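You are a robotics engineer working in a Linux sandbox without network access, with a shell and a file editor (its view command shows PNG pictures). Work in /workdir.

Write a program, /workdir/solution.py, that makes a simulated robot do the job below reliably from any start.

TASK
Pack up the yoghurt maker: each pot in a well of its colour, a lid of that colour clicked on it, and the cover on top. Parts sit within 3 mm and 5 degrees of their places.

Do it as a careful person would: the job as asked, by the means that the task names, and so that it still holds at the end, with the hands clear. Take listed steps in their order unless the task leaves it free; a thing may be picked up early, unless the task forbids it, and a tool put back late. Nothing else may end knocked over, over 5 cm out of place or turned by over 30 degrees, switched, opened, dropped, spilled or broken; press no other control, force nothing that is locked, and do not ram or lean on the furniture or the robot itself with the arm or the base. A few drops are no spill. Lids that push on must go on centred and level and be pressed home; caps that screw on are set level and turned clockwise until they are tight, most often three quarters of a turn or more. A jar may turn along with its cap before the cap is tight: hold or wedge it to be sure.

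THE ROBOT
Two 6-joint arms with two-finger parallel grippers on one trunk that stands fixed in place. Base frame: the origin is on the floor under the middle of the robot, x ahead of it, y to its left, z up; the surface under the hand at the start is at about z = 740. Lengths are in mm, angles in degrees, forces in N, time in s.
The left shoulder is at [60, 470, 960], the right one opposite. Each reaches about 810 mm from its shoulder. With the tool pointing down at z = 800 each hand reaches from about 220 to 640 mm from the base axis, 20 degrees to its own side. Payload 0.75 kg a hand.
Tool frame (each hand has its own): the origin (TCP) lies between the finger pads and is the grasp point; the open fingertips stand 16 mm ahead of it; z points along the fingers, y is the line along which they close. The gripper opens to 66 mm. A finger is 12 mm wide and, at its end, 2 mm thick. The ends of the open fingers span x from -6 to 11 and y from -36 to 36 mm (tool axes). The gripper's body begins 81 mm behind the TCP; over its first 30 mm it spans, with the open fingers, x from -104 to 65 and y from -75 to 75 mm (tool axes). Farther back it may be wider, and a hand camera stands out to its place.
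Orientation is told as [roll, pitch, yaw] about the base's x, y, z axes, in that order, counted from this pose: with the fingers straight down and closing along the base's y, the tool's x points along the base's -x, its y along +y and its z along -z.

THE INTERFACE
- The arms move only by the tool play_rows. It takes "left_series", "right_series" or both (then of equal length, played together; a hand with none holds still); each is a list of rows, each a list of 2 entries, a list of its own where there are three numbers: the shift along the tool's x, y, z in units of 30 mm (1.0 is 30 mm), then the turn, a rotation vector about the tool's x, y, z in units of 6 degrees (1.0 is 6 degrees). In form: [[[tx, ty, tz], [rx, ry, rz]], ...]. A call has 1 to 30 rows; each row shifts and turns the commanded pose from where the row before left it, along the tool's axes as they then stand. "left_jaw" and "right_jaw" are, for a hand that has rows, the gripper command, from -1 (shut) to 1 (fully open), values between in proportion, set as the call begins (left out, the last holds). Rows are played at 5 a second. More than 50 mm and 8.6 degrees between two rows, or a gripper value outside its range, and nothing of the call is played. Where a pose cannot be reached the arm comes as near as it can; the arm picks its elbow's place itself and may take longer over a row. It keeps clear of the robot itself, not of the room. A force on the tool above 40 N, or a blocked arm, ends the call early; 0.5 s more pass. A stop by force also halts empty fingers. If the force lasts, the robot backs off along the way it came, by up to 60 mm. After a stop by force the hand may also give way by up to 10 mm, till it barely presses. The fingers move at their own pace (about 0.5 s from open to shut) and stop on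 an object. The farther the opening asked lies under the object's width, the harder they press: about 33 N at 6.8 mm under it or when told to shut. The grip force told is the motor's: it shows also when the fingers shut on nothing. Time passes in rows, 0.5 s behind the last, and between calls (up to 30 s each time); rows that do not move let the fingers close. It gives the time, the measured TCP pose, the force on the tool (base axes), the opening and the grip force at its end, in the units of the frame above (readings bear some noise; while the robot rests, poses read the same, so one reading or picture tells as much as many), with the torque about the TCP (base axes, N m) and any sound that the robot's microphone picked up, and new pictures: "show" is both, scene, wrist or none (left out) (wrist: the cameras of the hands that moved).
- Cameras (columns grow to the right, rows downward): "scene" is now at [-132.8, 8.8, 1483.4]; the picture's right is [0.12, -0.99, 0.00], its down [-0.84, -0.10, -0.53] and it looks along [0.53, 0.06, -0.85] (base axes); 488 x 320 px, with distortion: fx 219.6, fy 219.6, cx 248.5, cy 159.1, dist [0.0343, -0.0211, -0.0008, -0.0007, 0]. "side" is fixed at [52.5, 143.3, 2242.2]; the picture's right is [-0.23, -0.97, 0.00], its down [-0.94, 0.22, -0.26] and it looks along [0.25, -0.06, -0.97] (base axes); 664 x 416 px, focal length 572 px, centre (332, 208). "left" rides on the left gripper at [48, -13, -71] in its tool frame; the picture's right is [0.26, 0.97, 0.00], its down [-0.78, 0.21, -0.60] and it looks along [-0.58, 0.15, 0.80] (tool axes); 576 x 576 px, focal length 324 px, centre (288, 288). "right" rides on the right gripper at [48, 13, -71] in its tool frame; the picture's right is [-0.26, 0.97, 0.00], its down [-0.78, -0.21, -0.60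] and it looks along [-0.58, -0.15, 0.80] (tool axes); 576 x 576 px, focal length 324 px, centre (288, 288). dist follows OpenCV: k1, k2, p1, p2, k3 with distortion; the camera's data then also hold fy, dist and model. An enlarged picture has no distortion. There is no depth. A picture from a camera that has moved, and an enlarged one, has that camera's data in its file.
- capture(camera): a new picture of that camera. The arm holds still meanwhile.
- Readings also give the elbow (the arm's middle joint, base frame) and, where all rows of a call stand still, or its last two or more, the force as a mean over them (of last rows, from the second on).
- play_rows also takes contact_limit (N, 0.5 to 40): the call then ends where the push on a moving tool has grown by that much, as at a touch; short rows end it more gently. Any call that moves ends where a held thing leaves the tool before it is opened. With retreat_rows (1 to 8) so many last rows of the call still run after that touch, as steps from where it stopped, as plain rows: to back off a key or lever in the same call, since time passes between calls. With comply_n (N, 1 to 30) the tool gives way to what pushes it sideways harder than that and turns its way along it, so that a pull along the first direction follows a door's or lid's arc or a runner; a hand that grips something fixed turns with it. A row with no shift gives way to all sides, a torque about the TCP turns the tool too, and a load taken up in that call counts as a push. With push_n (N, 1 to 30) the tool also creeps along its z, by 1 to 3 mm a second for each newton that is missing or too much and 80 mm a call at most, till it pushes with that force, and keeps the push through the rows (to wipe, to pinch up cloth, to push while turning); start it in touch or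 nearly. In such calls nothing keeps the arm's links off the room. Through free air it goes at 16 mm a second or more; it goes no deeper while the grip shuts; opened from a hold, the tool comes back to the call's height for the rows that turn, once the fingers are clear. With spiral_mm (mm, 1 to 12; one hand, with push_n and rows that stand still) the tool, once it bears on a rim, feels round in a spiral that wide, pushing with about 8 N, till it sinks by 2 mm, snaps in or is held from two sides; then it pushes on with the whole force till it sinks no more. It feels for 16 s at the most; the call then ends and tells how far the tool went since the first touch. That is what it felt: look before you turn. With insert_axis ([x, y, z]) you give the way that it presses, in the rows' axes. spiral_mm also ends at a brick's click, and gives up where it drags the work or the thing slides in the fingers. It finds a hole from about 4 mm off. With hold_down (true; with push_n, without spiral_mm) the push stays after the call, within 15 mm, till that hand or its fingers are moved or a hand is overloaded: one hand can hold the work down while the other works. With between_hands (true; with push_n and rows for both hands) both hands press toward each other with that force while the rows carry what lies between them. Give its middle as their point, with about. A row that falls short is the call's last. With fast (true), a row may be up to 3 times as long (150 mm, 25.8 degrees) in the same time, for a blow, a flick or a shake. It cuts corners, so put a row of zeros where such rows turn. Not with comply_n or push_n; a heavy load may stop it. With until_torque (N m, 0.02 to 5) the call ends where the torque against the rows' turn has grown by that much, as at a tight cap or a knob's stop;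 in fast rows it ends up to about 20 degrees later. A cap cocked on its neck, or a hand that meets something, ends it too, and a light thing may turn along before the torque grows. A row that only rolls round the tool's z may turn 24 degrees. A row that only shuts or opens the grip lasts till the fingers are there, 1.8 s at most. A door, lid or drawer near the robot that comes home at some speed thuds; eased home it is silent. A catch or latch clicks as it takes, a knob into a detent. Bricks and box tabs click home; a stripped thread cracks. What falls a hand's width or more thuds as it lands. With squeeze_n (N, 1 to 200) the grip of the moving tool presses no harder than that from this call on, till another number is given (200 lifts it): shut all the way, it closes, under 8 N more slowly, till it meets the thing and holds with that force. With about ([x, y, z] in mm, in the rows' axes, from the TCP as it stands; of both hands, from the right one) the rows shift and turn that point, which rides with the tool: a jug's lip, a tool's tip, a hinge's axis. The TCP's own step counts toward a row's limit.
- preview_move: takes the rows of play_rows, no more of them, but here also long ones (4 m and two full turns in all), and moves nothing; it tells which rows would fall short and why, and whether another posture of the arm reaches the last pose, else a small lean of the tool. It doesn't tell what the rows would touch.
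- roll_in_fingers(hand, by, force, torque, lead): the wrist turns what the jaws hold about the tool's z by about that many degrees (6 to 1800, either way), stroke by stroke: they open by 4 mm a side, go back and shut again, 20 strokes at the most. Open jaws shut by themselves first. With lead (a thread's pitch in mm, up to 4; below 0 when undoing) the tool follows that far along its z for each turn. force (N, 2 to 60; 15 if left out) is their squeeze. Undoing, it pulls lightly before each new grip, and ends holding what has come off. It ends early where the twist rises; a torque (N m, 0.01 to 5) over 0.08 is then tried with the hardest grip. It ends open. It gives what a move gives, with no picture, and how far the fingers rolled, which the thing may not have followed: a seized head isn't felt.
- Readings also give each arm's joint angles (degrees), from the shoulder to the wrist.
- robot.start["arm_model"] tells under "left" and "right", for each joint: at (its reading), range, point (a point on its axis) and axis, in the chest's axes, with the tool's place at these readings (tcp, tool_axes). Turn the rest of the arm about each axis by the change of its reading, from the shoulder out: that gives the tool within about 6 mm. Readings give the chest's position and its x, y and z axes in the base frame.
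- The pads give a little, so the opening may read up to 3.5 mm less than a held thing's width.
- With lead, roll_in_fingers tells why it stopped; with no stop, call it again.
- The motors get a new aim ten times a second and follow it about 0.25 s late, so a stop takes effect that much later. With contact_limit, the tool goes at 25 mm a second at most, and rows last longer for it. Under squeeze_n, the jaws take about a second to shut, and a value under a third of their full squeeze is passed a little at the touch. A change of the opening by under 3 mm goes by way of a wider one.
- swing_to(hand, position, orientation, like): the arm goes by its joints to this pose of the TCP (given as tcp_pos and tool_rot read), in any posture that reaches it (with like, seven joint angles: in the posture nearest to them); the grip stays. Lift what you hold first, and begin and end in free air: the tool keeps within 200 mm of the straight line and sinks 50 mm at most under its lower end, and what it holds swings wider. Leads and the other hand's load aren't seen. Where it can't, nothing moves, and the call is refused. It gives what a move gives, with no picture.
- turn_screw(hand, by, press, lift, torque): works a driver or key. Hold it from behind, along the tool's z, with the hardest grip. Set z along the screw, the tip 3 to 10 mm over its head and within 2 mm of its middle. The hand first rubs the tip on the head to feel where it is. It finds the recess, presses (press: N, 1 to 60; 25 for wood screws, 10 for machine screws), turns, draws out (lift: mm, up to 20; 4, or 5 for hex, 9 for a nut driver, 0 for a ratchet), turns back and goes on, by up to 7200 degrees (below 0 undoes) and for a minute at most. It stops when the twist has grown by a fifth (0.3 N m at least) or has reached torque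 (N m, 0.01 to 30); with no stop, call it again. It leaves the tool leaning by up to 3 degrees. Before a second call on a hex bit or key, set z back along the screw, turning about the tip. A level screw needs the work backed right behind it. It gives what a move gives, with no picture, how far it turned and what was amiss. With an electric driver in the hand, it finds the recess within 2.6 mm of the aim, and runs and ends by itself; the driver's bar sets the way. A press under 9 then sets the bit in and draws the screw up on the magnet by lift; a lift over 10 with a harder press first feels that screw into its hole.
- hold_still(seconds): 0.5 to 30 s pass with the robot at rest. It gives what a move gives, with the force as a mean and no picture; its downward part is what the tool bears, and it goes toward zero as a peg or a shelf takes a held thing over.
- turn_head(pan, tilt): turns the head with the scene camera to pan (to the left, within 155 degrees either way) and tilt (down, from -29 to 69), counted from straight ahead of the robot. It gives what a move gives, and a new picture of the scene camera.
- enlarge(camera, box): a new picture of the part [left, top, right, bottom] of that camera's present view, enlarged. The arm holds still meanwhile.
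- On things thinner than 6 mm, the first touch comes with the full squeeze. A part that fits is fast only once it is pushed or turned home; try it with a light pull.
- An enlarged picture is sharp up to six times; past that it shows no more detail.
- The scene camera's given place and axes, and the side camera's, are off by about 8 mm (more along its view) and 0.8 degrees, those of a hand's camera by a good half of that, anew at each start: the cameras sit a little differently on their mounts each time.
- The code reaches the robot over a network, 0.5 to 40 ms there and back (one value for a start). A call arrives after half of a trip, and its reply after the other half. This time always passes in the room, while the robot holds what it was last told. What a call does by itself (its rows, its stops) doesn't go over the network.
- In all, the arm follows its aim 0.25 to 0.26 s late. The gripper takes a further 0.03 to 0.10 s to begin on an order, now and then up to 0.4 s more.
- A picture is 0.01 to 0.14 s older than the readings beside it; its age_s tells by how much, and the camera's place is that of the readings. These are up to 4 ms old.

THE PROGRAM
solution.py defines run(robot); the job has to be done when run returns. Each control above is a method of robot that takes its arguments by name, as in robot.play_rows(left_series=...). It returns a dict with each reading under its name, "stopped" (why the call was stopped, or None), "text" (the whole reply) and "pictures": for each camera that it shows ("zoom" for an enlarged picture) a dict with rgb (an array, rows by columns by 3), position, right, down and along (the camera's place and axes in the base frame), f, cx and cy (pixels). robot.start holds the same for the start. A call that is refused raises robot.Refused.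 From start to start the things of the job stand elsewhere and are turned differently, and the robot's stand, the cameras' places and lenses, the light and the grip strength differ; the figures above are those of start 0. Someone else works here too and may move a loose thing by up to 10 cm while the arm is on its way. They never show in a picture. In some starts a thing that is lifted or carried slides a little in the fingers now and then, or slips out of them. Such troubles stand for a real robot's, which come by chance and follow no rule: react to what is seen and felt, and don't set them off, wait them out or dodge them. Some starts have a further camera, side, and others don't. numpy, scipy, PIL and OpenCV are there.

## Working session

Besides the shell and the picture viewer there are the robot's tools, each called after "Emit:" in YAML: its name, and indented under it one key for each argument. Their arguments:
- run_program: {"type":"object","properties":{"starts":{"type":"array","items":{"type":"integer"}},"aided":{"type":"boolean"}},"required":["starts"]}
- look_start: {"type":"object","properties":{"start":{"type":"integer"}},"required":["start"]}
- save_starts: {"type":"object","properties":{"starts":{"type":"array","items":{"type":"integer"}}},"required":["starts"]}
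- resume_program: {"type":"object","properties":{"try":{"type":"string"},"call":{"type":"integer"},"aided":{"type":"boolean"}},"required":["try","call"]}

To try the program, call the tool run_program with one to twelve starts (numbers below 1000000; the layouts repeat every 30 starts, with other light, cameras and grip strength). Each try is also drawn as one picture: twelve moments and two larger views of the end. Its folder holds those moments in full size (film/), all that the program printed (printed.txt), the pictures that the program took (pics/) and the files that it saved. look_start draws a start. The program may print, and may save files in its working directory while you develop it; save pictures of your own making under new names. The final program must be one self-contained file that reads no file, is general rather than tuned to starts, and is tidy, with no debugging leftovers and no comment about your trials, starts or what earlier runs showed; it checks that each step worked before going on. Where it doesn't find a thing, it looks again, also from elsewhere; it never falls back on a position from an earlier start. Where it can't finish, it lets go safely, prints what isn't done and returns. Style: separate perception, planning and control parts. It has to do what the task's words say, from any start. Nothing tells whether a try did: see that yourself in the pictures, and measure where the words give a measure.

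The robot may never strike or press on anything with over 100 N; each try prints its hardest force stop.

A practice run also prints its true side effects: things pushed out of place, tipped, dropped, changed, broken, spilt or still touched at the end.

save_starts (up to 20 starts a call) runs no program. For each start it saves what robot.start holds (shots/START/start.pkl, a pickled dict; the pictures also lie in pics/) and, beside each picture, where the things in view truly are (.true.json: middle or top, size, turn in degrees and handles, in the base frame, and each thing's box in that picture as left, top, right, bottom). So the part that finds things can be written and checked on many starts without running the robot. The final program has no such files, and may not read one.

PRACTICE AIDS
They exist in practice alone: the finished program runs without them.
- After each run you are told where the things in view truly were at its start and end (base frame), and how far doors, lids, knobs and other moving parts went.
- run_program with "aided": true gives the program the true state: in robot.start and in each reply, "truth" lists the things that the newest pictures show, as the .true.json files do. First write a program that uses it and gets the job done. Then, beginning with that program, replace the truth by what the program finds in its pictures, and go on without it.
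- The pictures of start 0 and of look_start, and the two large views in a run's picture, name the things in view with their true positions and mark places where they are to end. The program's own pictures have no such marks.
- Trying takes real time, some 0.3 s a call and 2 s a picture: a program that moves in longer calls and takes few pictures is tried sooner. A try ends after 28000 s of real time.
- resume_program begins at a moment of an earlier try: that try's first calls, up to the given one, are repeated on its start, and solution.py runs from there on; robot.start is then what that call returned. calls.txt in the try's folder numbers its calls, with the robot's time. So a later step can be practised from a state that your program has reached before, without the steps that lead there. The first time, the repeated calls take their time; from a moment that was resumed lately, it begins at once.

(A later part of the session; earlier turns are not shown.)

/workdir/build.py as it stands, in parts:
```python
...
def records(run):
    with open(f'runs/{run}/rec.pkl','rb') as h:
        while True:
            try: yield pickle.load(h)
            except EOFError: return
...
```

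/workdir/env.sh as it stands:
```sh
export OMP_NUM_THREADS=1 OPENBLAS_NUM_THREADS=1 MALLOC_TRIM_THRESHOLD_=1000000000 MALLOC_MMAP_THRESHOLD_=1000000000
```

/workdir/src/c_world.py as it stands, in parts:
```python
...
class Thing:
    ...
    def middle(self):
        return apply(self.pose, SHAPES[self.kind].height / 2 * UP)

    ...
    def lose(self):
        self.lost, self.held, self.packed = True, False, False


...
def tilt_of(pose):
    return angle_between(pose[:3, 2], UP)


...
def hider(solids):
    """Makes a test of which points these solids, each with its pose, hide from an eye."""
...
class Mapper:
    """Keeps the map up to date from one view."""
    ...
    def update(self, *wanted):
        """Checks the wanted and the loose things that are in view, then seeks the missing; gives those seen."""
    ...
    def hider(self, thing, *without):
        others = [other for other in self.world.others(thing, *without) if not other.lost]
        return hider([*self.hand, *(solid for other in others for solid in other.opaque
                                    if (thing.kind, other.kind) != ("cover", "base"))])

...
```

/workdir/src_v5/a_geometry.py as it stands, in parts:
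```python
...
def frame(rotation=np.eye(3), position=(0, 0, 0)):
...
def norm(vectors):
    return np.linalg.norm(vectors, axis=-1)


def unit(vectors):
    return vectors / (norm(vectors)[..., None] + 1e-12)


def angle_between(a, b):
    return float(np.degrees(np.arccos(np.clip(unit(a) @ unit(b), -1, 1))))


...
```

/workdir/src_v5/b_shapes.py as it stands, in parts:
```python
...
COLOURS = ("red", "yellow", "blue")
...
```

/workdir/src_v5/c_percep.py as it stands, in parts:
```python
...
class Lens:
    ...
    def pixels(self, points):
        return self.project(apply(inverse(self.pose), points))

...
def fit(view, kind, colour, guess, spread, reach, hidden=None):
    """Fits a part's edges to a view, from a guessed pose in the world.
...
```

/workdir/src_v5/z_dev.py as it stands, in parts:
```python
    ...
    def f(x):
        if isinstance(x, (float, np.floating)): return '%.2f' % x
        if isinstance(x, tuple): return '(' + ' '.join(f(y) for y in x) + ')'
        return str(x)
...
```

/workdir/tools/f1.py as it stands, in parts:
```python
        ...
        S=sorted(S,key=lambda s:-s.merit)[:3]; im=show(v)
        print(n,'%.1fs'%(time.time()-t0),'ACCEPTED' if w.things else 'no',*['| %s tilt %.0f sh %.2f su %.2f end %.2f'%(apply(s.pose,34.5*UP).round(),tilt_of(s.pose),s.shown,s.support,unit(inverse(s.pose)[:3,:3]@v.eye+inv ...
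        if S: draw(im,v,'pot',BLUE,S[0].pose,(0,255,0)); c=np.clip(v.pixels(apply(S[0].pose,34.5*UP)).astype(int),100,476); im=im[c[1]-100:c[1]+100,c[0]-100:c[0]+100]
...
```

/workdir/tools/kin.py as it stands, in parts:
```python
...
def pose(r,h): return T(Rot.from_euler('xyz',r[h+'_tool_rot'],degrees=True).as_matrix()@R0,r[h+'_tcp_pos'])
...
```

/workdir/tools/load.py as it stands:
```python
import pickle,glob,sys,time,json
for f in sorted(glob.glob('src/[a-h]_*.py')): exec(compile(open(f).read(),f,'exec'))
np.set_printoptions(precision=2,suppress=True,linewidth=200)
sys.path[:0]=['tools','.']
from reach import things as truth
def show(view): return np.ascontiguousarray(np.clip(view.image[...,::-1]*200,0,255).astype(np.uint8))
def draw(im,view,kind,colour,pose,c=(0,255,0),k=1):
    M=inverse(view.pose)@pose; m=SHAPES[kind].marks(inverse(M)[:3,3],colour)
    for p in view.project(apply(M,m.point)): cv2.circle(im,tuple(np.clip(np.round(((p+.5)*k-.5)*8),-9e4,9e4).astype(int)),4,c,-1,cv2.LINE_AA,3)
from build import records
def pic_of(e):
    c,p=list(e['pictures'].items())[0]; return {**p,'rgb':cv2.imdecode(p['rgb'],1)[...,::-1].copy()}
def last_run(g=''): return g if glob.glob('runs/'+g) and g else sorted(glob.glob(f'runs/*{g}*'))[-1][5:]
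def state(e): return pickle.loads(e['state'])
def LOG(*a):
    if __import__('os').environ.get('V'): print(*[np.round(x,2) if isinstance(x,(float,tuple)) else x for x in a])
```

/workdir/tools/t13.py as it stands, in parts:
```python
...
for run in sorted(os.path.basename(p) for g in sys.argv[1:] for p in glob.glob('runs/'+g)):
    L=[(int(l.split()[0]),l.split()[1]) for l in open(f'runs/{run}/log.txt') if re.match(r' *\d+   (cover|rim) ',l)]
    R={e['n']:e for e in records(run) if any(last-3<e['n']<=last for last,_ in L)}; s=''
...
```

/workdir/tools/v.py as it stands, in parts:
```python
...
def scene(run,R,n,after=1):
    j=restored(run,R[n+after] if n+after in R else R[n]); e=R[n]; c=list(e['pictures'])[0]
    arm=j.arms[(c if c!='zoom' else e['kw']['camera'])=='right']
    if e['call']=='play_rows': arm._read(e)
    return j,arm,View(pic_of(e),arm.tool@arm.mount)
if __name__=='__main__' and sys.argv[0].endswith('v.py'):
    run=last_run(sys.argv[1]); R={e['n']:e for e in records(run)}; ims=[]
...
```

Emit:
run_program:
  starts: [1,4,7,12]

```text
start 1: the program ran to its end; ended at 318 s after 144 calls; force stops 0; side effects: none; picture: runs/042_start1/film.png
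truly, at the start (base frame, mm): yoghurt maker base middle [469.0, 330.0, 767.0], turned -90.0 degrees; yoghurt pot middle [538.0, -20.0, 782.0], turned 39.0 degrees; yoghurt pot middle [330.0, 280.0, 774.0], turned 82.0 degrees; yoghurt pot middle [449.0, 132.0, 782.0], turned -90.0 degrees; yoghurt pot middle [633.0, 189.0, 774.0], turned 161.0 degrees; yoghurt pot middle [606.0, 101.0, 780.0], turned 146.0 degrees; yoghurt pot middle [600.0, -122.0, 778.0], turned 40.0 degrees; clear cover middle [497.0, 620.0, 790.0], turned -90.0 degrees; pot lid middle [434.0, 881.0, 748.0], turned 114.0 degrees; pot lid middle [626.0, 322.0, 748.0], turned 14.0 degrees; pot lid middle [316.0, 619.0, 756.0], turned -63.0 degrees; pot lid middle [415.0, 41.0, 756.0], turned 177.0 degrees; pot lid middle [348.0, -167.0, 748.0], turned 159.0 degrees; pot lid middle [323.0, 533.0, 756.0], turned -90.0 degrees; parts board middle [449.0, 40.0, 744.0], turned -90.0 degrees; yoghurt maker leaflet middle [786.0, 323.0, 873.0], turned -92.0 degrees
truly, at the end (base frame, mm): yoghurt maker base middle [469.0, 330.0, 767.0], turned -90.0 degrees; yoghurt pot middle [489.0, -34.0, 775.0], turned -1.0 degrees; yoghurt pot middle [349.0, 694.0, 775.0], turned 30.0 degrees; yoghurt pot middle [355.0, 80.0, 775.0], turned 148.0 degrees; yoghurt pot middle [633.0, 189.0, 774.0], turned 161.0 degrees; yoghurt pot middle [606.0, 101.0, 780.0], turned 146.0 degrees; yoghurt pot middle [600.0, -123.0, 778.0], turned 40.0 degrees; clear cover middle [497.0, 620.0, 790.0], turned -90.0 degrees; pot lid middle [434.0, 881.0, 748.0], turned 114.0 degrees; pot lid middle [626.0, 322.0, 748.0], turned 14.0 degrees; pot lid middle [316.0, 619.0, 756.0], turned -63.0 degrees; pot lid middle [415.0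, 41.0, 756.0], turned 177.0 degrees; pot lid middle [348.0, -167.0, 748.0], turned 159.0 degrees; pot lid middle [323.0, 533.0, 756.0], turned -90.0 degrees

start 4: the program ran to its end; ended at 349 s after 153 calls; force stops 0; side effects: none; picture: runs/042_start4/film.png
truly, at the start (base frame, mm): yoghurt maker base middle [483.0, 38.0, 767.0], turned 179.0 degrees; yoghurt pot middle [518.0, -475.0, 774.0], turned 76.0 degrees; yoghurt pot middle [739.0, -218.0, 774.0], turned -5.0 degrees; yoghurt pot middle [308.0, 133.0, 774.0], turned 27.0 degrees; yoghurt pot middle [514.0, -388.0, 774.0], turned 52.0 degrees; yoghurt pot middle [607.0, -351.0, 779.0], turned -1.0 degrees; yoghurt pot middle [426.0, -268.0, 782.0], turned -45.0 degrees; clear cover middle [524.0, 380.0, 790.0], turned 82.0 degrees; pot lid middle [373.0, 371.0, 756.0], turned -92.0 degrees; pot lid middle [456.0, 193.0, 748.0], turned 28.0 degrees; pot lid middle [364.0, 534.0, 752.0], turned -50.0 degrees; pot lid middle [429.0, -112.0, 756.0], turned -47.0 degrees; pot lid middle [330.0, -191.0, 756.0], turned 114.0 degrees; pot lid middle [368.0, 295.0, 756.0], turned 79.0 degrees; parts board middle [449.0, -210.0, 744.0], turned -90.0 degrees; parts board middle [478.0, 367.0, 744.0], turned -92.0 degrees
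truly, at the end (base frame, mm): yoghurt maker base middle [483.0, 38.0, 767.0], turned 179.0 degrees; yoghurt pot middle [349.0, -120.0, 775.0], turned 31.0 degrees; yoghurt pot middle [739.0, -218.0, 774.0], turned -5.0 degrees; yoghurt pot middle [314.0, 143.0, 774.0], turned 28.0 degrees; yoghurt pot middle [519.0, -389.0, 774.0], turned 53.0 degrees; yoghurt pot middle [607.0, -351.0, 779.0], turned -1.0 degrees; yoghurt pot middle [485.0, -314.0, 775.0], turned 149.0 degrees; clear cover middle [524.0, 380.0, 790.0], turned 82.0 degrees; pot lid middle [373.0, 371.0, 756.0], turned -92.0 degrees; pot lid middle [456.0, 193.0, 748.0], turned 28.0 degrees; pot lid middle [364.0, 534.0, 752.0], turned -50.0 degrees; pot lid middle [429.0, -112.0, 756.0], turned -47.0 degrees; pot lid middle [330.0, -191.0, 756.0], turned 114.0 degrees; pot lid middle [368.0, 295.0, 756.0], turned 79.0 degrees
Setback: the left arm was stopped: stopped in row 10 (left hand): the held thing left the tool; the commanded pose is now the measured one.

start 7: the program ran to its end; ended at 306 s after 135 calls; force stops 0; side effects: none; picture: runs/042_start7/film.png
truly, at the start (base frame, mm): yoghurt maker base middle [469.0, 80.0, 767.0], turned -90.0 degrees; yoghurt pot middle [495.0, -494.0, 774.0], turned -55.0 degrees; yoghurt pot middle [721.0, -306.0, 774.0], turned -87.0 degrees; yoghurt pot middle [324.0, 60.0, 774.0], turned 91.0 degrees; yoghurt pot middle [560.0, -110.0, 782.0], turned 169.0 degrees; yoghurt pot middle [606.0, -464.0, 774.0], turned 114.0 degrees; yoghurt pot middle [521.0, -206.0, 782.0], turned -96.0 degrees; clear cover middle [525.0, 447.0, 789.0], turned -14.0 degrees; pot lid middle [335.0, 343.0, 756.0], turned -87.0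 degrees; pot lid middle [312.0, -126.0, 756.0], turned 106.0 degrees; pot lid middle [317.0, 536.0, 752.0], turned -12.0 degrees; pot lid middle [351.0, -210.0, 756.0], turned -90.0 degrees; pot lid middle [399.0, -299.0, 756.0], turned 160.0 degrees; pot lid middle [310.0, 223.0, 753.0], turned 170.0 degrees; parts board middle [449.0, -210.0, 744.0], turned -90.0 degrees; parts board middle [449.0, 370.0, 744.0], turned -90.0 degrees
truly, at the end (base frame, mm): yoghurt maker base middle [469.0, 80.0, 767.0], turned -90.0 degrees; yoghurt pot middle [495.0, -494.0, 774.0], turned -55.0 degrees; yoghurt pot middle [721.0, -306.0, 774.0], turned -87.0 degrees; yoghurt pot middle [420.0, -124.0, 775.0], turned -59.0 degrees; yoghurt pot middle [560.0, -110.0, 782.0], turned 169.0 degrees; yoghurt pot middle [570.0, -402.0, 767.0], turned 120.0 degrees; yoghurt pot middle [510.0, -300.0, 775.0], turned 90.0 degrees; clear cover middle [525.0, 447.0, 789.0], turned -14.0 degrees; pot lid middle [335.0, 343.0, 756.0], turned -87.0 degrees; pot lid middle [312.0, -126.0, 756.0], turned 106.0 degrees; pot lid middle [317.0, 536.0, 752.0], turned -12.0 degrees; pot lid middle [351.0, -210.0, 756.0], turned -90.0 degrees; pot lid middle [399.0, -299.0, 756.0], turned 161.0 degrees; pot lid middle [310.0, 223.0, 753.0], turned 170.0 degrees

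start 12: the program ran to its end; ended at 335 s after 150 calls; force stops 0; side effects: none; picture: runs/042_start12/film.png
truly, at the start (base frame, mm): yoghurt maker base middle [508.0, 57.0, 767.0], turned 173.0 degrees; yoghurt pot middle [539.0, -371.0, 779.0], turned -31.0 degrees; yoghurt pot middle [521.0, -232.0, 782.0], turned -134.0 degrees; yoghurt pot middle [321.0, 59.0, 774.0], turned 66.0 degrees; yoghurt pot middle [538.0, -458.0, 774.0], turned -101.0 degrees; yoghurt pot middle [660.0, -340.0, 774.0], turned -161.0 degrees; yoghurt pot middle [579.0, -142.0, 782.0], turned -87.0 degrees; clear cover middle [534.0, 286.0, 789.0], turned 174.0 degrees; pot lid middle [321.0, 175.0, 748.0], turned -10.0 degrees; pot lid middle [432.0, -301.0, 756.0], turned -14.0 degrees; pot lid middle [375.0, 611.0, 748.0], turned 176.0 degrees; pot lid middle [454.0, -102.0, 756.0], turned -76.0 degrees; pot lid middle [321.0, -93.0, 756.0], turned 52.0 degrees; pot lid middle [438.0, 458.0, 756.0], turned 168.0 degrees; parts board middle [449.0, -210.0, 744.0], turned -90.0 degrees; parts board middle [449.0, 370.0, 744.0], turned -90.0 degrees
truly, at the end (base frame, mm): yoghurt maker base middle [508.0, 57.0, 767.0], turned 173.0 degrees; yoghurt pot middle [539.0, -372.0, 779.0], turned -31.0 degrees; yoghurt pot middle [521.0, -232.0, 782.0], turned -134.0 degrees; yoghurt pot middle [351.0, -179.0, 775.0], turned -119.0 degrees; yoghurt pot middle [538.0, -458.0, 774.0], turned -101.0 degrees; yoghurt pot middle [464.0, -397.0, 767.0], turned 29.0 degrees; yoghurt pot middle [441.0, -180.0, 775.0], turned 151.0 degrees; clear cover middle [534.0, 286.0, 789.0], turned 174.0 degrees; pot lid middle [321.0, 175.0, 748.0], turned -10.0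 degrees; pot lid middle [432.0, -301.0, 756.0], turned -14.0 degrees; pot lid middle [375.0, 611.0, 748.0], turned 176.0 degrees; pot lid middle [454.0, -102.0, 756.0], turned -76.0 degrees; pot lid middle [321.0, -93.0, 756.0], turned 52.0 degrees; pot lid middle [438.0, 458.0, 756.0], turned 168.0 degrees; parts board middle [449.0, 370.0, 744.0], turned -90.0 degrees
```

```bash
cd /workdir && ls -d runs/042* && for r in runs/042_*; do echo == $r; grep -v "in hand\|settled\|cal \|VIEW" $r/log.txt | cut -c1-190; done
```

```text
runs/042_start1
runs/042_start12
runs/042_start4
runs/042_start7
== runs/042_start1
 41   look 5.9s 2 red pot [-2.2  2.   4.2]
 44   look 0.3s 1 red pot [ 0.1 -0.1 -0. ]
 46   gap 52.50 [ 1.9   0.45 -0.32] [538.04 -21.36 752.16] 0.12
 48   look 0.3s 0
 57   look 0.7s 2 red pot [ 7.1 -1.4 -1.4] tilt 91
 57 STAGED red pot [488.59 -31.64 775.81] [-0.01 -1.   -0.01] False
 60   look 0.4s 1 yellow pot [-0.8  3.1 -2.2]
 63   look 0.3s 1 yellow pot [-0.7 -3.3  1.4]
 66   gap 53.00 [-0.15 -1.62  1.14] [327.28 278.94 739.12] 0.02
 69   look 0.1s 0
 79   look 1.0s 4 yellow pot [ 1.3  0.4 -0.3] tilt 90
 79 STAGED yellow pot [349.2  691.59 773.84] [ 0.5  -0.87  0.01] False
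 81   look 5.7s 3 blue pot [-1.7  1.1 -1.8]
 84   look 0.3s 1 blue pot [-0.2  0.2  0.4]
 87   gap 53.40 [1.21 1.16 0.34] [447.26 131.47 746.5 ] 0.06
 90   look 0.1s 0
100   look 0.7s 3 blue pot [ 4.6 -4.1 -0.8] tilt 89
100 STAGED blue pot [352.41  77.92 772.58] [-0.53 -0.85  0.01] False
144 DONE
== runs/042_start12
 40   look 0.3s 2 red pot [-5.4  5.3  0.2]
 43   look 0.2s 1 red pot [-0.8  0.3  0.1]
 45   gap 52.50 [ 0.14 -1.39 -0.15] [ 660.02 -340.73  740.37] 0.04
 48   look 0.6s 1 red pot [-8.7  9.2 -2. ] tilt 12
 57   look 0.8s 3 red pot [ 1.3  0.7 -3.2] tilt 91
 57 STAGED red pot [ 462.12 -398.13  763.18] [-0.49  0.87 -0.01] False
 59   look 0.3s 2 yellow pot [-3.8  2.8  0.2]
 62   look 0.2s 1 yellow pot [-0.9 -0.1 -0. ]
 65   gap 53.10 [1.45 1.93 0.8 ] [ 578.48 -142.32  748.18] 0.05
 67   look 0.2s 1
 76   look 0.8s 4 yellow pot [12.6 16.8  1.5] tilt 90
 76 STAGED yellow pot [ 439.73 -184.35  773.14] [-0.48 -0.88  0.  ] False
 79   look 0.7s 4 blue pot [ 2.2 -1.3 -0.3]
 82   look 0.4s 4 blue pot [-0.6  0.3  0.3]
 88   gap 52.60 [-1.41  0.63 -1.63] [321.97  57.   740.1 ] 0.01
 90   look 0.0s 0
101   look 0.9s 5 blue pot [ 1.2  0.5 -0.4] tilt 90
101 STAGED blue pot [ 350.81 -180.78  775.18] [-0.88  0.48 -0.  ] False
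150 DONE
== runs/042_start4
 39   look 1.4s 3 red pot [-6.3  6.7  8.8] tilt 4
 42   look 0.1s 1 red pot [ 0.2 -0.9 -7.8]
 45   look 0.2s 1 red pot [-0.5  0.4  0.4]
 51   gap 52.90 [ 0.65 -0.62  0.12] [ 528.15 -472.73  741.45] 0.03
 54   look 0.2s 0
 67   look 0.7s 5 red pot [ 1.6  0.6 -7.4] tilt 93
 67 STAGED red pot [ 360.64 -119.68  771.34] [-0.51  0.86 -0.06] False
 70   look 0.2s 1 yellow pot [-3.3  2.8  1.3]
 72   look 0.5s 2 yellow pot [0.2 0.6 7.8] tilt 3
 74   look 0.3s 1 yellow pot [-0.4 -0.6 -8. ]
 77   look 0.2s 1 yellow pot [-0.1  0.3  0.1]
 79   gap 52.30 [-0.32 -0.97  0.33] [ 435.05 -266.48  749.12] 0.03
 81   look 0.2s 1
 92   look 0.6s 3 yellow pot [ 3.8 -2.8 -1.5] tilt 90
 92 STAGED yellow pot [ 494.9  -311.98  774.85] [ 0.51  0.86 -0.01] False
 95   look 0.2s 1 blue pot [-0.5 -1.8  3.4]
 98   look 0.1s 1 blue pot [ 3.1  9.5 -2.4] tilt 3
101   gap 51.30 [ 0.73 -1.31  2.67] [318.4  142.19 737.24] 3.09
102 SETBACK the left arm was stopped: stopped in row 10 (left hand): the held thing left the tool; the commanded pose is now the measured one
153 DONE
== runs/042_start7
 35   look 0.2s 1 red pot [-4.8  5.2  0. ]
 38   look 0.1s 0 UNSEEN red pot
 41   gap 52.60 [1.35 0.11 0.14] [ 608.76 -463.24  740.01] 0.08
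 43   look 0.4s 0
 53   look 0.4s 2 red pot [ 0.9  0.7 -2.3] tilt 90
 53 STAGED red pot [ 570.86 -400.96  764.22] [-0.86 -0.51 -0.  ] False
 56   look 0.4s 3 yellow pot [-3.8  3.6 -1.5]
 59   look 0.1s 1 yellow pot [-0.3 -0.7  0.8]
 61   gap 53.30 [-1.27  0.69  0.35] [ 521.11 -204.23  747.23] 0.09
 63   look 0.1s 0
 72   look 0.8s 2 yellow pot [ 1.4  0.4 -2.7] tilt 89
 72 STAGED yellow pot [ 512.41 -299.29  773.67] [ 1.   -0.    0.02] False
 75   look 0.4s 4 blue pot [ 1.6  0.1 -0.2]
 78   look 0.5s 3 blue pot [-0.9  0.4  0.3]
 81   gap 53.10 [-0.19  1.36  0.51] [324.45  60.97 740.11] 0.02
 83   look 0.0s 0
 93   look 0.5s 2 blue pot [-1.3 -2.3 -0.8] tilt 91
 93 STAGED blue pot [ 419.41 -124.52  776.34] [-0.51  0.86 -0.02] False
135 DONE
```

```bash
cd /workdir && . ./env.sh && grep "cal " runs/042_start4/log.txt runs/042_start1/log.txt | cut -c1-220; cat tools/v2.py; python tools/v2.py 042_start4:39 042_start4:42 042_start4:72 042_start4:74 042_start4:95 042_start4:98
```

```text
runs/042_start4/log.txt: 23 left cal 6 [ 0.24 -0.5   0.45  0.45 -1.6   2.03] [0. 0. 0. 0. 0. 0.] [485.74  33.89 740.31]
runs/042_start4/log.txt: 37 right cal 6 [-0.48 -0.5   0.45  0.45 -1.6   2.02] [ 0.26  0.27 -0.7   0.16 -1.83  1.06] [491.18  39.32 740.32]
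runs/042_start1/log.txt: 20 left cal 5 [ 0.22 -0.15  0.27  0.27 -0.18  3.72] [0. 0. 0. 0. 0. 0.] [467.94 325.63 740.2 ]
runs/042_start1/log.txt: 39 right cal 6 [ 0.09 -0.17  0.36  0.2  -0.26  3.12] [-0.47  0.66 -2.02  0.8   3.22  0.37] [468.34 326.98 739.88]
"""v2.py run:n ...: pictures with the map before (magenta) and after (green)"""
exec(open('tools/v.py').read().split("if __name__")[0])
ims=[]
for a in sys.argv[1:]:
    g,n=a.split(':'); n=int(n); run=last_run(g); R={e['n']:e for e in records(run)}
    j,arm,v=scene(run,R,n); j0=restored(run,R[n]); im=show(v)
    for jj,c in ((j0,(255,0,255)),(j,(0,255,0))):
        for t in [jj.world.base,*jj.world.things]:
            if apply(inverse(v.pose),t.pose[:3,3])[2]>30 and not t.lost: draw(im,v,t.kind,t.colour,t.pose,c)
    cv2.putText(im,a,(5,20),0,.7,(255,255,0),2); ims.append(im)
while len(ims)%3 and len(ims)>3: ims.append(ims[0]*0)
cv2.imwrite('views/a.png',np.vstack([np.hstack(ims[i:i+3]) for i in range(0,len(ims),3)]))
```

View /workdir/views/a.png

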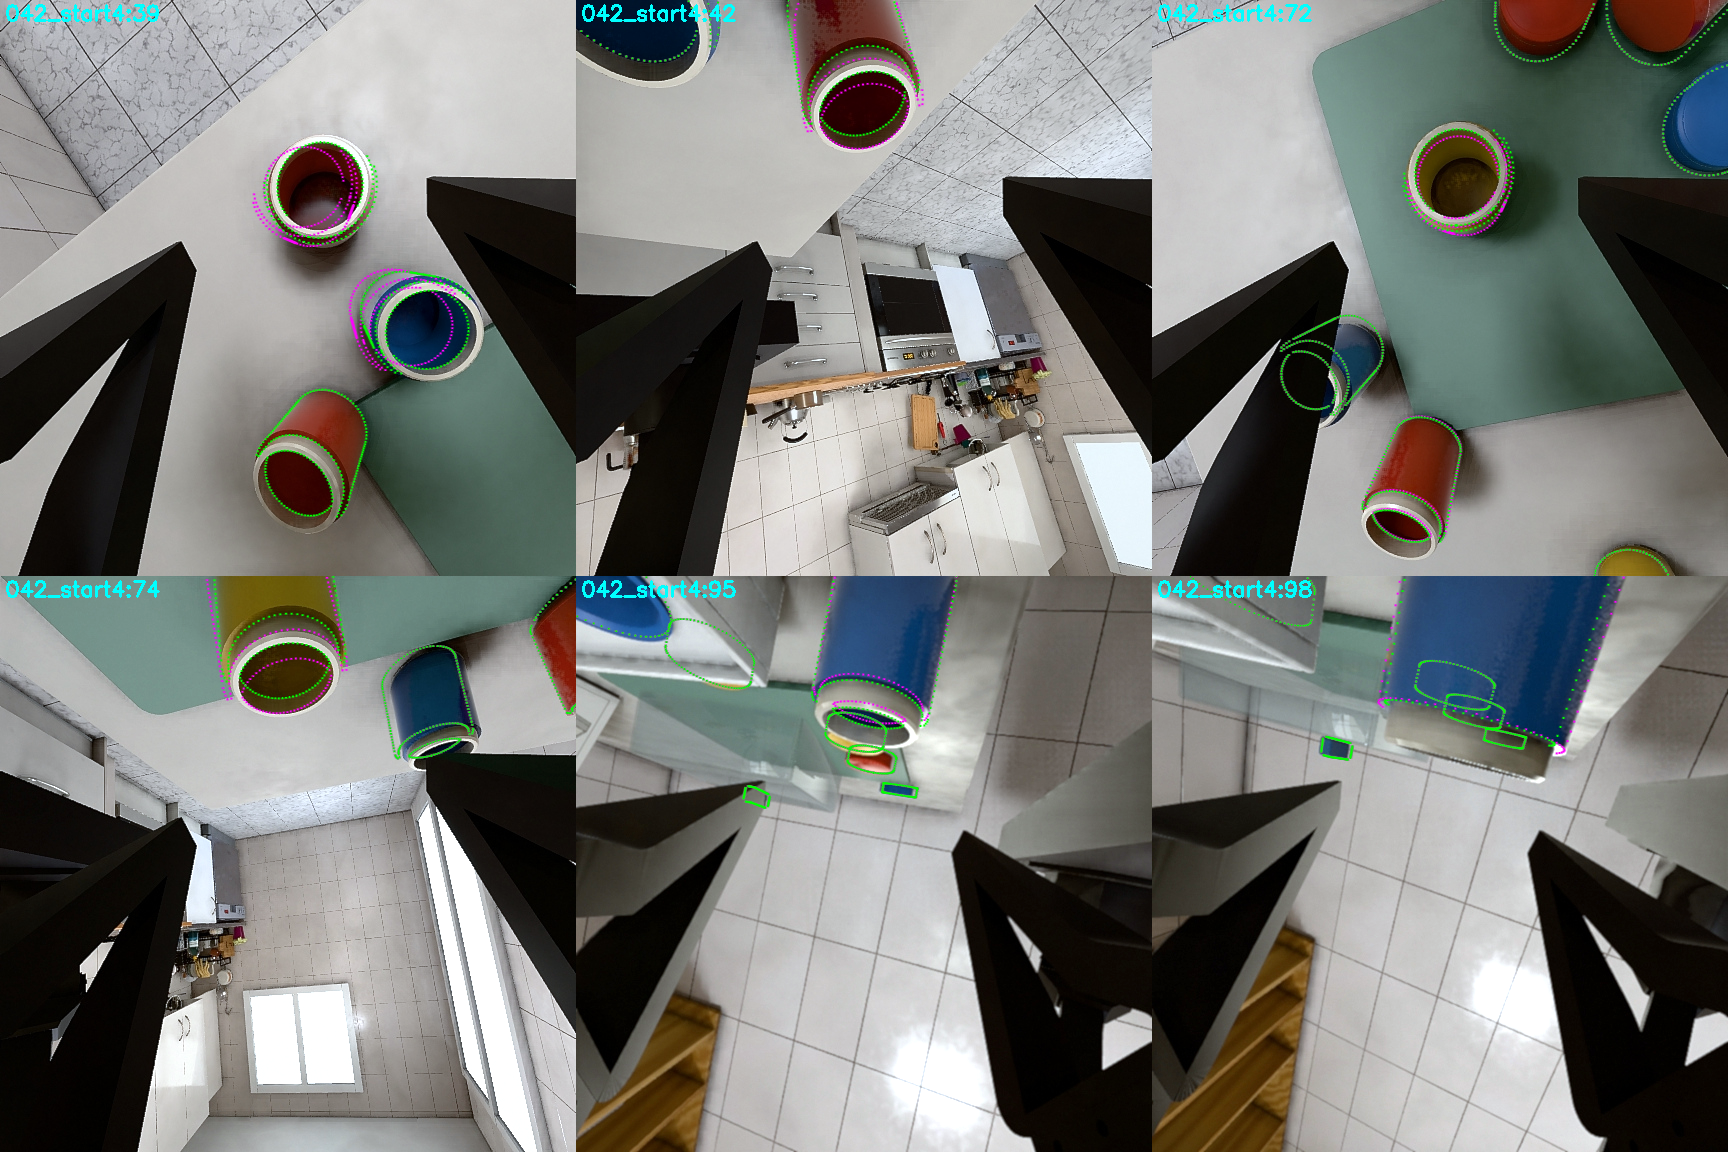

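```bash
cd /workdir && . ./env.sh && cat tools/v.py && cat > tools/f3.py <<'EOF'
"""f3.py [run ...]: hides the lying pots of staged runs from the map and seeks them in each view"""
exec(open('tools/v.py').read().split("if __name__")[0])
import re
def cases(runs):
    for run in runs:
        R={e['n']:e for e in records(run)}
        for l in open(f'runs/{run}/log.txt'):
            if 'VIEW' in l:
                n=int(l.split()[0]); j,arm,v=scene(run,R,n); colour=COLOURS.index(l.split()[2])
                t=[t for t in j.world.things if t.kind=='pot' and t.colour==colour and t.fallen]
                if t: yield run,n,j,arm,v,t[0]
def crop(v,t,poses,text):
    im=show(v)
    for p,c in poses: draw(im,v,'pot',t.colour,p,c)
    c=np.clip(v.pixels(t).astype(int) if isinstance(t,np.ndarray) else v.pixels(t.middle).astype(int),80,496); im=cv2.resize(im[c[1]-80:c[1]+80,c[0]-80:c[0]+80],(240,240),interpolation=cv2.INTER_CUBIC)
    cv2.putText(im,text,(3,14),0,.45,(0,0,0),3); cv2.putText(im,text,(3,14),0,.45,(255,255,0),1); return im
def montage(ims,k=8):
    while len(ims)%k: ims.append(ims[0]*0)
    cv2.imwrite('views/a.png',np.vstack([np.hstack(ims[i:i+k]) for i in range(0,len(ims),k)]))
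if __name__=='__main__':
    runs=sys.argv[1:] or [f[5:] for f in sorted(glob.glob('runs/042_*'))]; ims=[]; tally={}
    for run,n,j,arm,v,t in cases(runs):
        w=j.world; true=copy(t); t.pose=frame(position=[*(true.middle[:2]+[300,0]),740]); t.lose()
        m=Mapper(w,v,.004,arm.solids); hid=m.hider(t)
        shown=fit(v,'pot',t.colour,true.pose,[5,5,1,10,10,5],4,hid).shown
        t0=time.time(); m.update(); dt=time.time()-t0
        end=unit(v.eye-true.middle)@true.pose[:3,2]
        res='miss' if t.lost else 'far' if norm(t.middle-true.middle)>25 else 'ok' if angle_between(t.pose[:3,2],true.pose[:3,2])<15 else 'rev' if angle_between(t.pose[:3,2],true.pose[:3,2])>160 else 'bad'
        tally[res]=tally.get(res,0)+1
        if res!='ok':
            print(run[4:],n,res,'end %.2f shown %.2f dist %.0f'%(end,shown,norm(v.eye-true.middle)),'%.1fs'%dt,'' if t.lost else (t.middle-true.middle).round(),'' if t.lost else 'tilt %.0f'%tilt_of(t.pose))
            ims.append(crop(v,true,[] if t.lost else [(t.pose,(0,255,0))],f'{run[9:]}:{n} {res} {end:.2f}'))
    print(tally); ims and montage(ims)
EOF
time python tools/f3.py
```

```text
"""v.py glob n1 n2 ...: pictures of these calls with the map (state after) drawn in"""
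exec(open('tools/load.py').read())
def restored(run,e):
    s=state(e); st=pickle.load(open(f"shots/{int(run.split('start')[1].split('_')[0])%30}/start.pkl",'rb'))
    class R: start=st
    j=Job(R); ns={}; L=LOG; exec(open('src/z_dev.py').read(),globals()); globals()['LOG']=L; restore(j,e['state']); return j
def scene(run,R,n,after=1):
    j=restored(run,R[n+after] if n+after in R else R[n]); e=R[n]; c=list(e['pictures'])[0]
    arm=j.arms[(c if c!='zoom' else e['kw']['camera'])=='right']
    if e['call']=='play_rows': arm._read(e)
    return j,arm,View(pic_of(e),arm.tool@arm.mount)
if __name__=='__main__' and sys.argv[0].endswith('v.py'):
    run=last_run(sys.argv[1]); R={e['n']:e for e in records(run)}; ims=[]
    for n in map(int,sys.argv[2:]):
        j,arm,v=scene(run,R,n); im=show(v)
        for t in [j.world.base,*j.world.things]:
            if apply(inverse(v.pose),t.pose[:3,3])[2]>30: draw(im,v,t.kind,t.colour,t.pose,(0,0,255) if t.lost else (0,255,0))
        cv2.putText(im,str(n),(5,20),0,.7,(255,255,0),2); ims.append(im)
    while len(ims)%3 and len(ims)>3: ims.append(ims[0]*0)
    cv2.imwrite('views/a.png',np.vstack([np.hstack(ims[i:i+3]) for i in range(0,len(ims),3)]))
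start1 103 far end 0.18 shown 1.00 dist 312 13.5s [114. 129.   8.] tilt 19
start1 105 miss end -0.06 shown 1.00 dist 216 9.3s  
start1 111 rev end 0.41 shown 0.90 dist 215 7.7s [ 8. 12. -6.] tilt 89
start1 113 miss end 0.30 shown 0.99 dist 197 6.5s  
start1 116 miss end 0.10 shown 0.98 dist 247 7.4s  
start1 118 miss end -0.30 shown 0.84 dist 243 6.2s  
start1 120 miss end 0.30 shown 0.98 dist 234 11.4s  
start1 122 miss end 0.15 shown 0.98 dist 286 8.2s  
start1 124 miss end 0.28 shown 0.92 dist 213 11.4s  
start1 126 miss end 0.21 shown 0.99 dist 255 5.8s  
start1 130 rev end 0.33 shown 0.58 dist 249 12.2s [4. 6. 1.] tilt 95
start1 132 miss end -0.14 shown 0.82 dist 235 6.1s  
start12 104 miss end 0.34 shown 0.81 dist 260 8.7s  
start12 106 rev end 0.39 shown 0.93 dist 253 9.6s [ 5. -6.  3.] tilt 97
start12 108 miss end -0.14 shown 0.99 dist 236 7.3s  
start12 116 miss end -0.14 shown 0.89 dist 218 9.5s  
start12 118 miss end -0.00 shown 0.87 dist 254 14.3s  
start12 124 rev end 0.40 shown 0.88 dist 250 18.8s [13. 13. -8.] tilt 90
start12 128 miss end 0.24 shown 1.00 dist 203 8.1s  
start12 130 rev end 0.39 shown 0.99 dist 268 6.5s [ 7. -3. -3.] tilt 95
start12 136 miss end 0.42 shown 0.98 dist 281 8.4s  
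start12 142 miss end -0.26 shown 1.00 dist 206 5.2s  
start4 108 miss end -0.08 shown 0.96 dist 248 4.8s  
start4 114 miss end -0.17 shown 1.00 dist 249 4.7s  
start4 116 miss end 0.18 shown 0.73 dist 248 9.5s  
start4 118 miss end -0.36 shown 0.91 dist 205 10.1s  
start4 120 miss end 0.11 shown 0.83 dist 259 12.4s  
start4 122 rev end 0.26 shown 0.95 dist 239 9.3s [-4. -6. -2.] tilt 96
start4 128 miss end -0.27 shown 0.78 dist 237 5.8s  
start4 130 miss end -0.17 shown 1.00 dist 196 13.5s  
start7 96 miss end 0.13 shown 1.00 dist 242 4.6s  
start7 98 miss end -0.28 shown 0.42 dist 269 5.0s  
start7 100 miss end 0.18 shown 1.00 dist 242 5.1s  
start7 104 rev end 0.46 shown 0.02 dist 353 6.6s [16.  0. -3.] tilt 94
start7 106 miss end 0.21 shown 1.00 dist 206 3.5s  
start7 108 miss end -0.08 shown 1.00 dist 248 8.2s  
start7 110 miss end -0.16 shown 0.90 dist 241 5.4s  
start7 112 miss end 0.17 shown 0.90 dist 250 8.7s  
start7 118 miss end -0.07 shown 1.00 dist 195 8.5s  
start7 120 miss end 0.00 shown 1.00 dist 256 9.0s  
start7 124 miss end -0.31 shown 1.00 dist 244 3.7s  
start7 126 miss end -0.05 shown 1.00 dist 233 9.3s  
start7 128 miss end 0.44 shown 0.41 dist 253 3.3s  
{'far': 1, 'miss': 35, 'ok': 22, 'rev': 7}
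real	9m14.899s
user	9m28.628s
sys	0m11.807s
```

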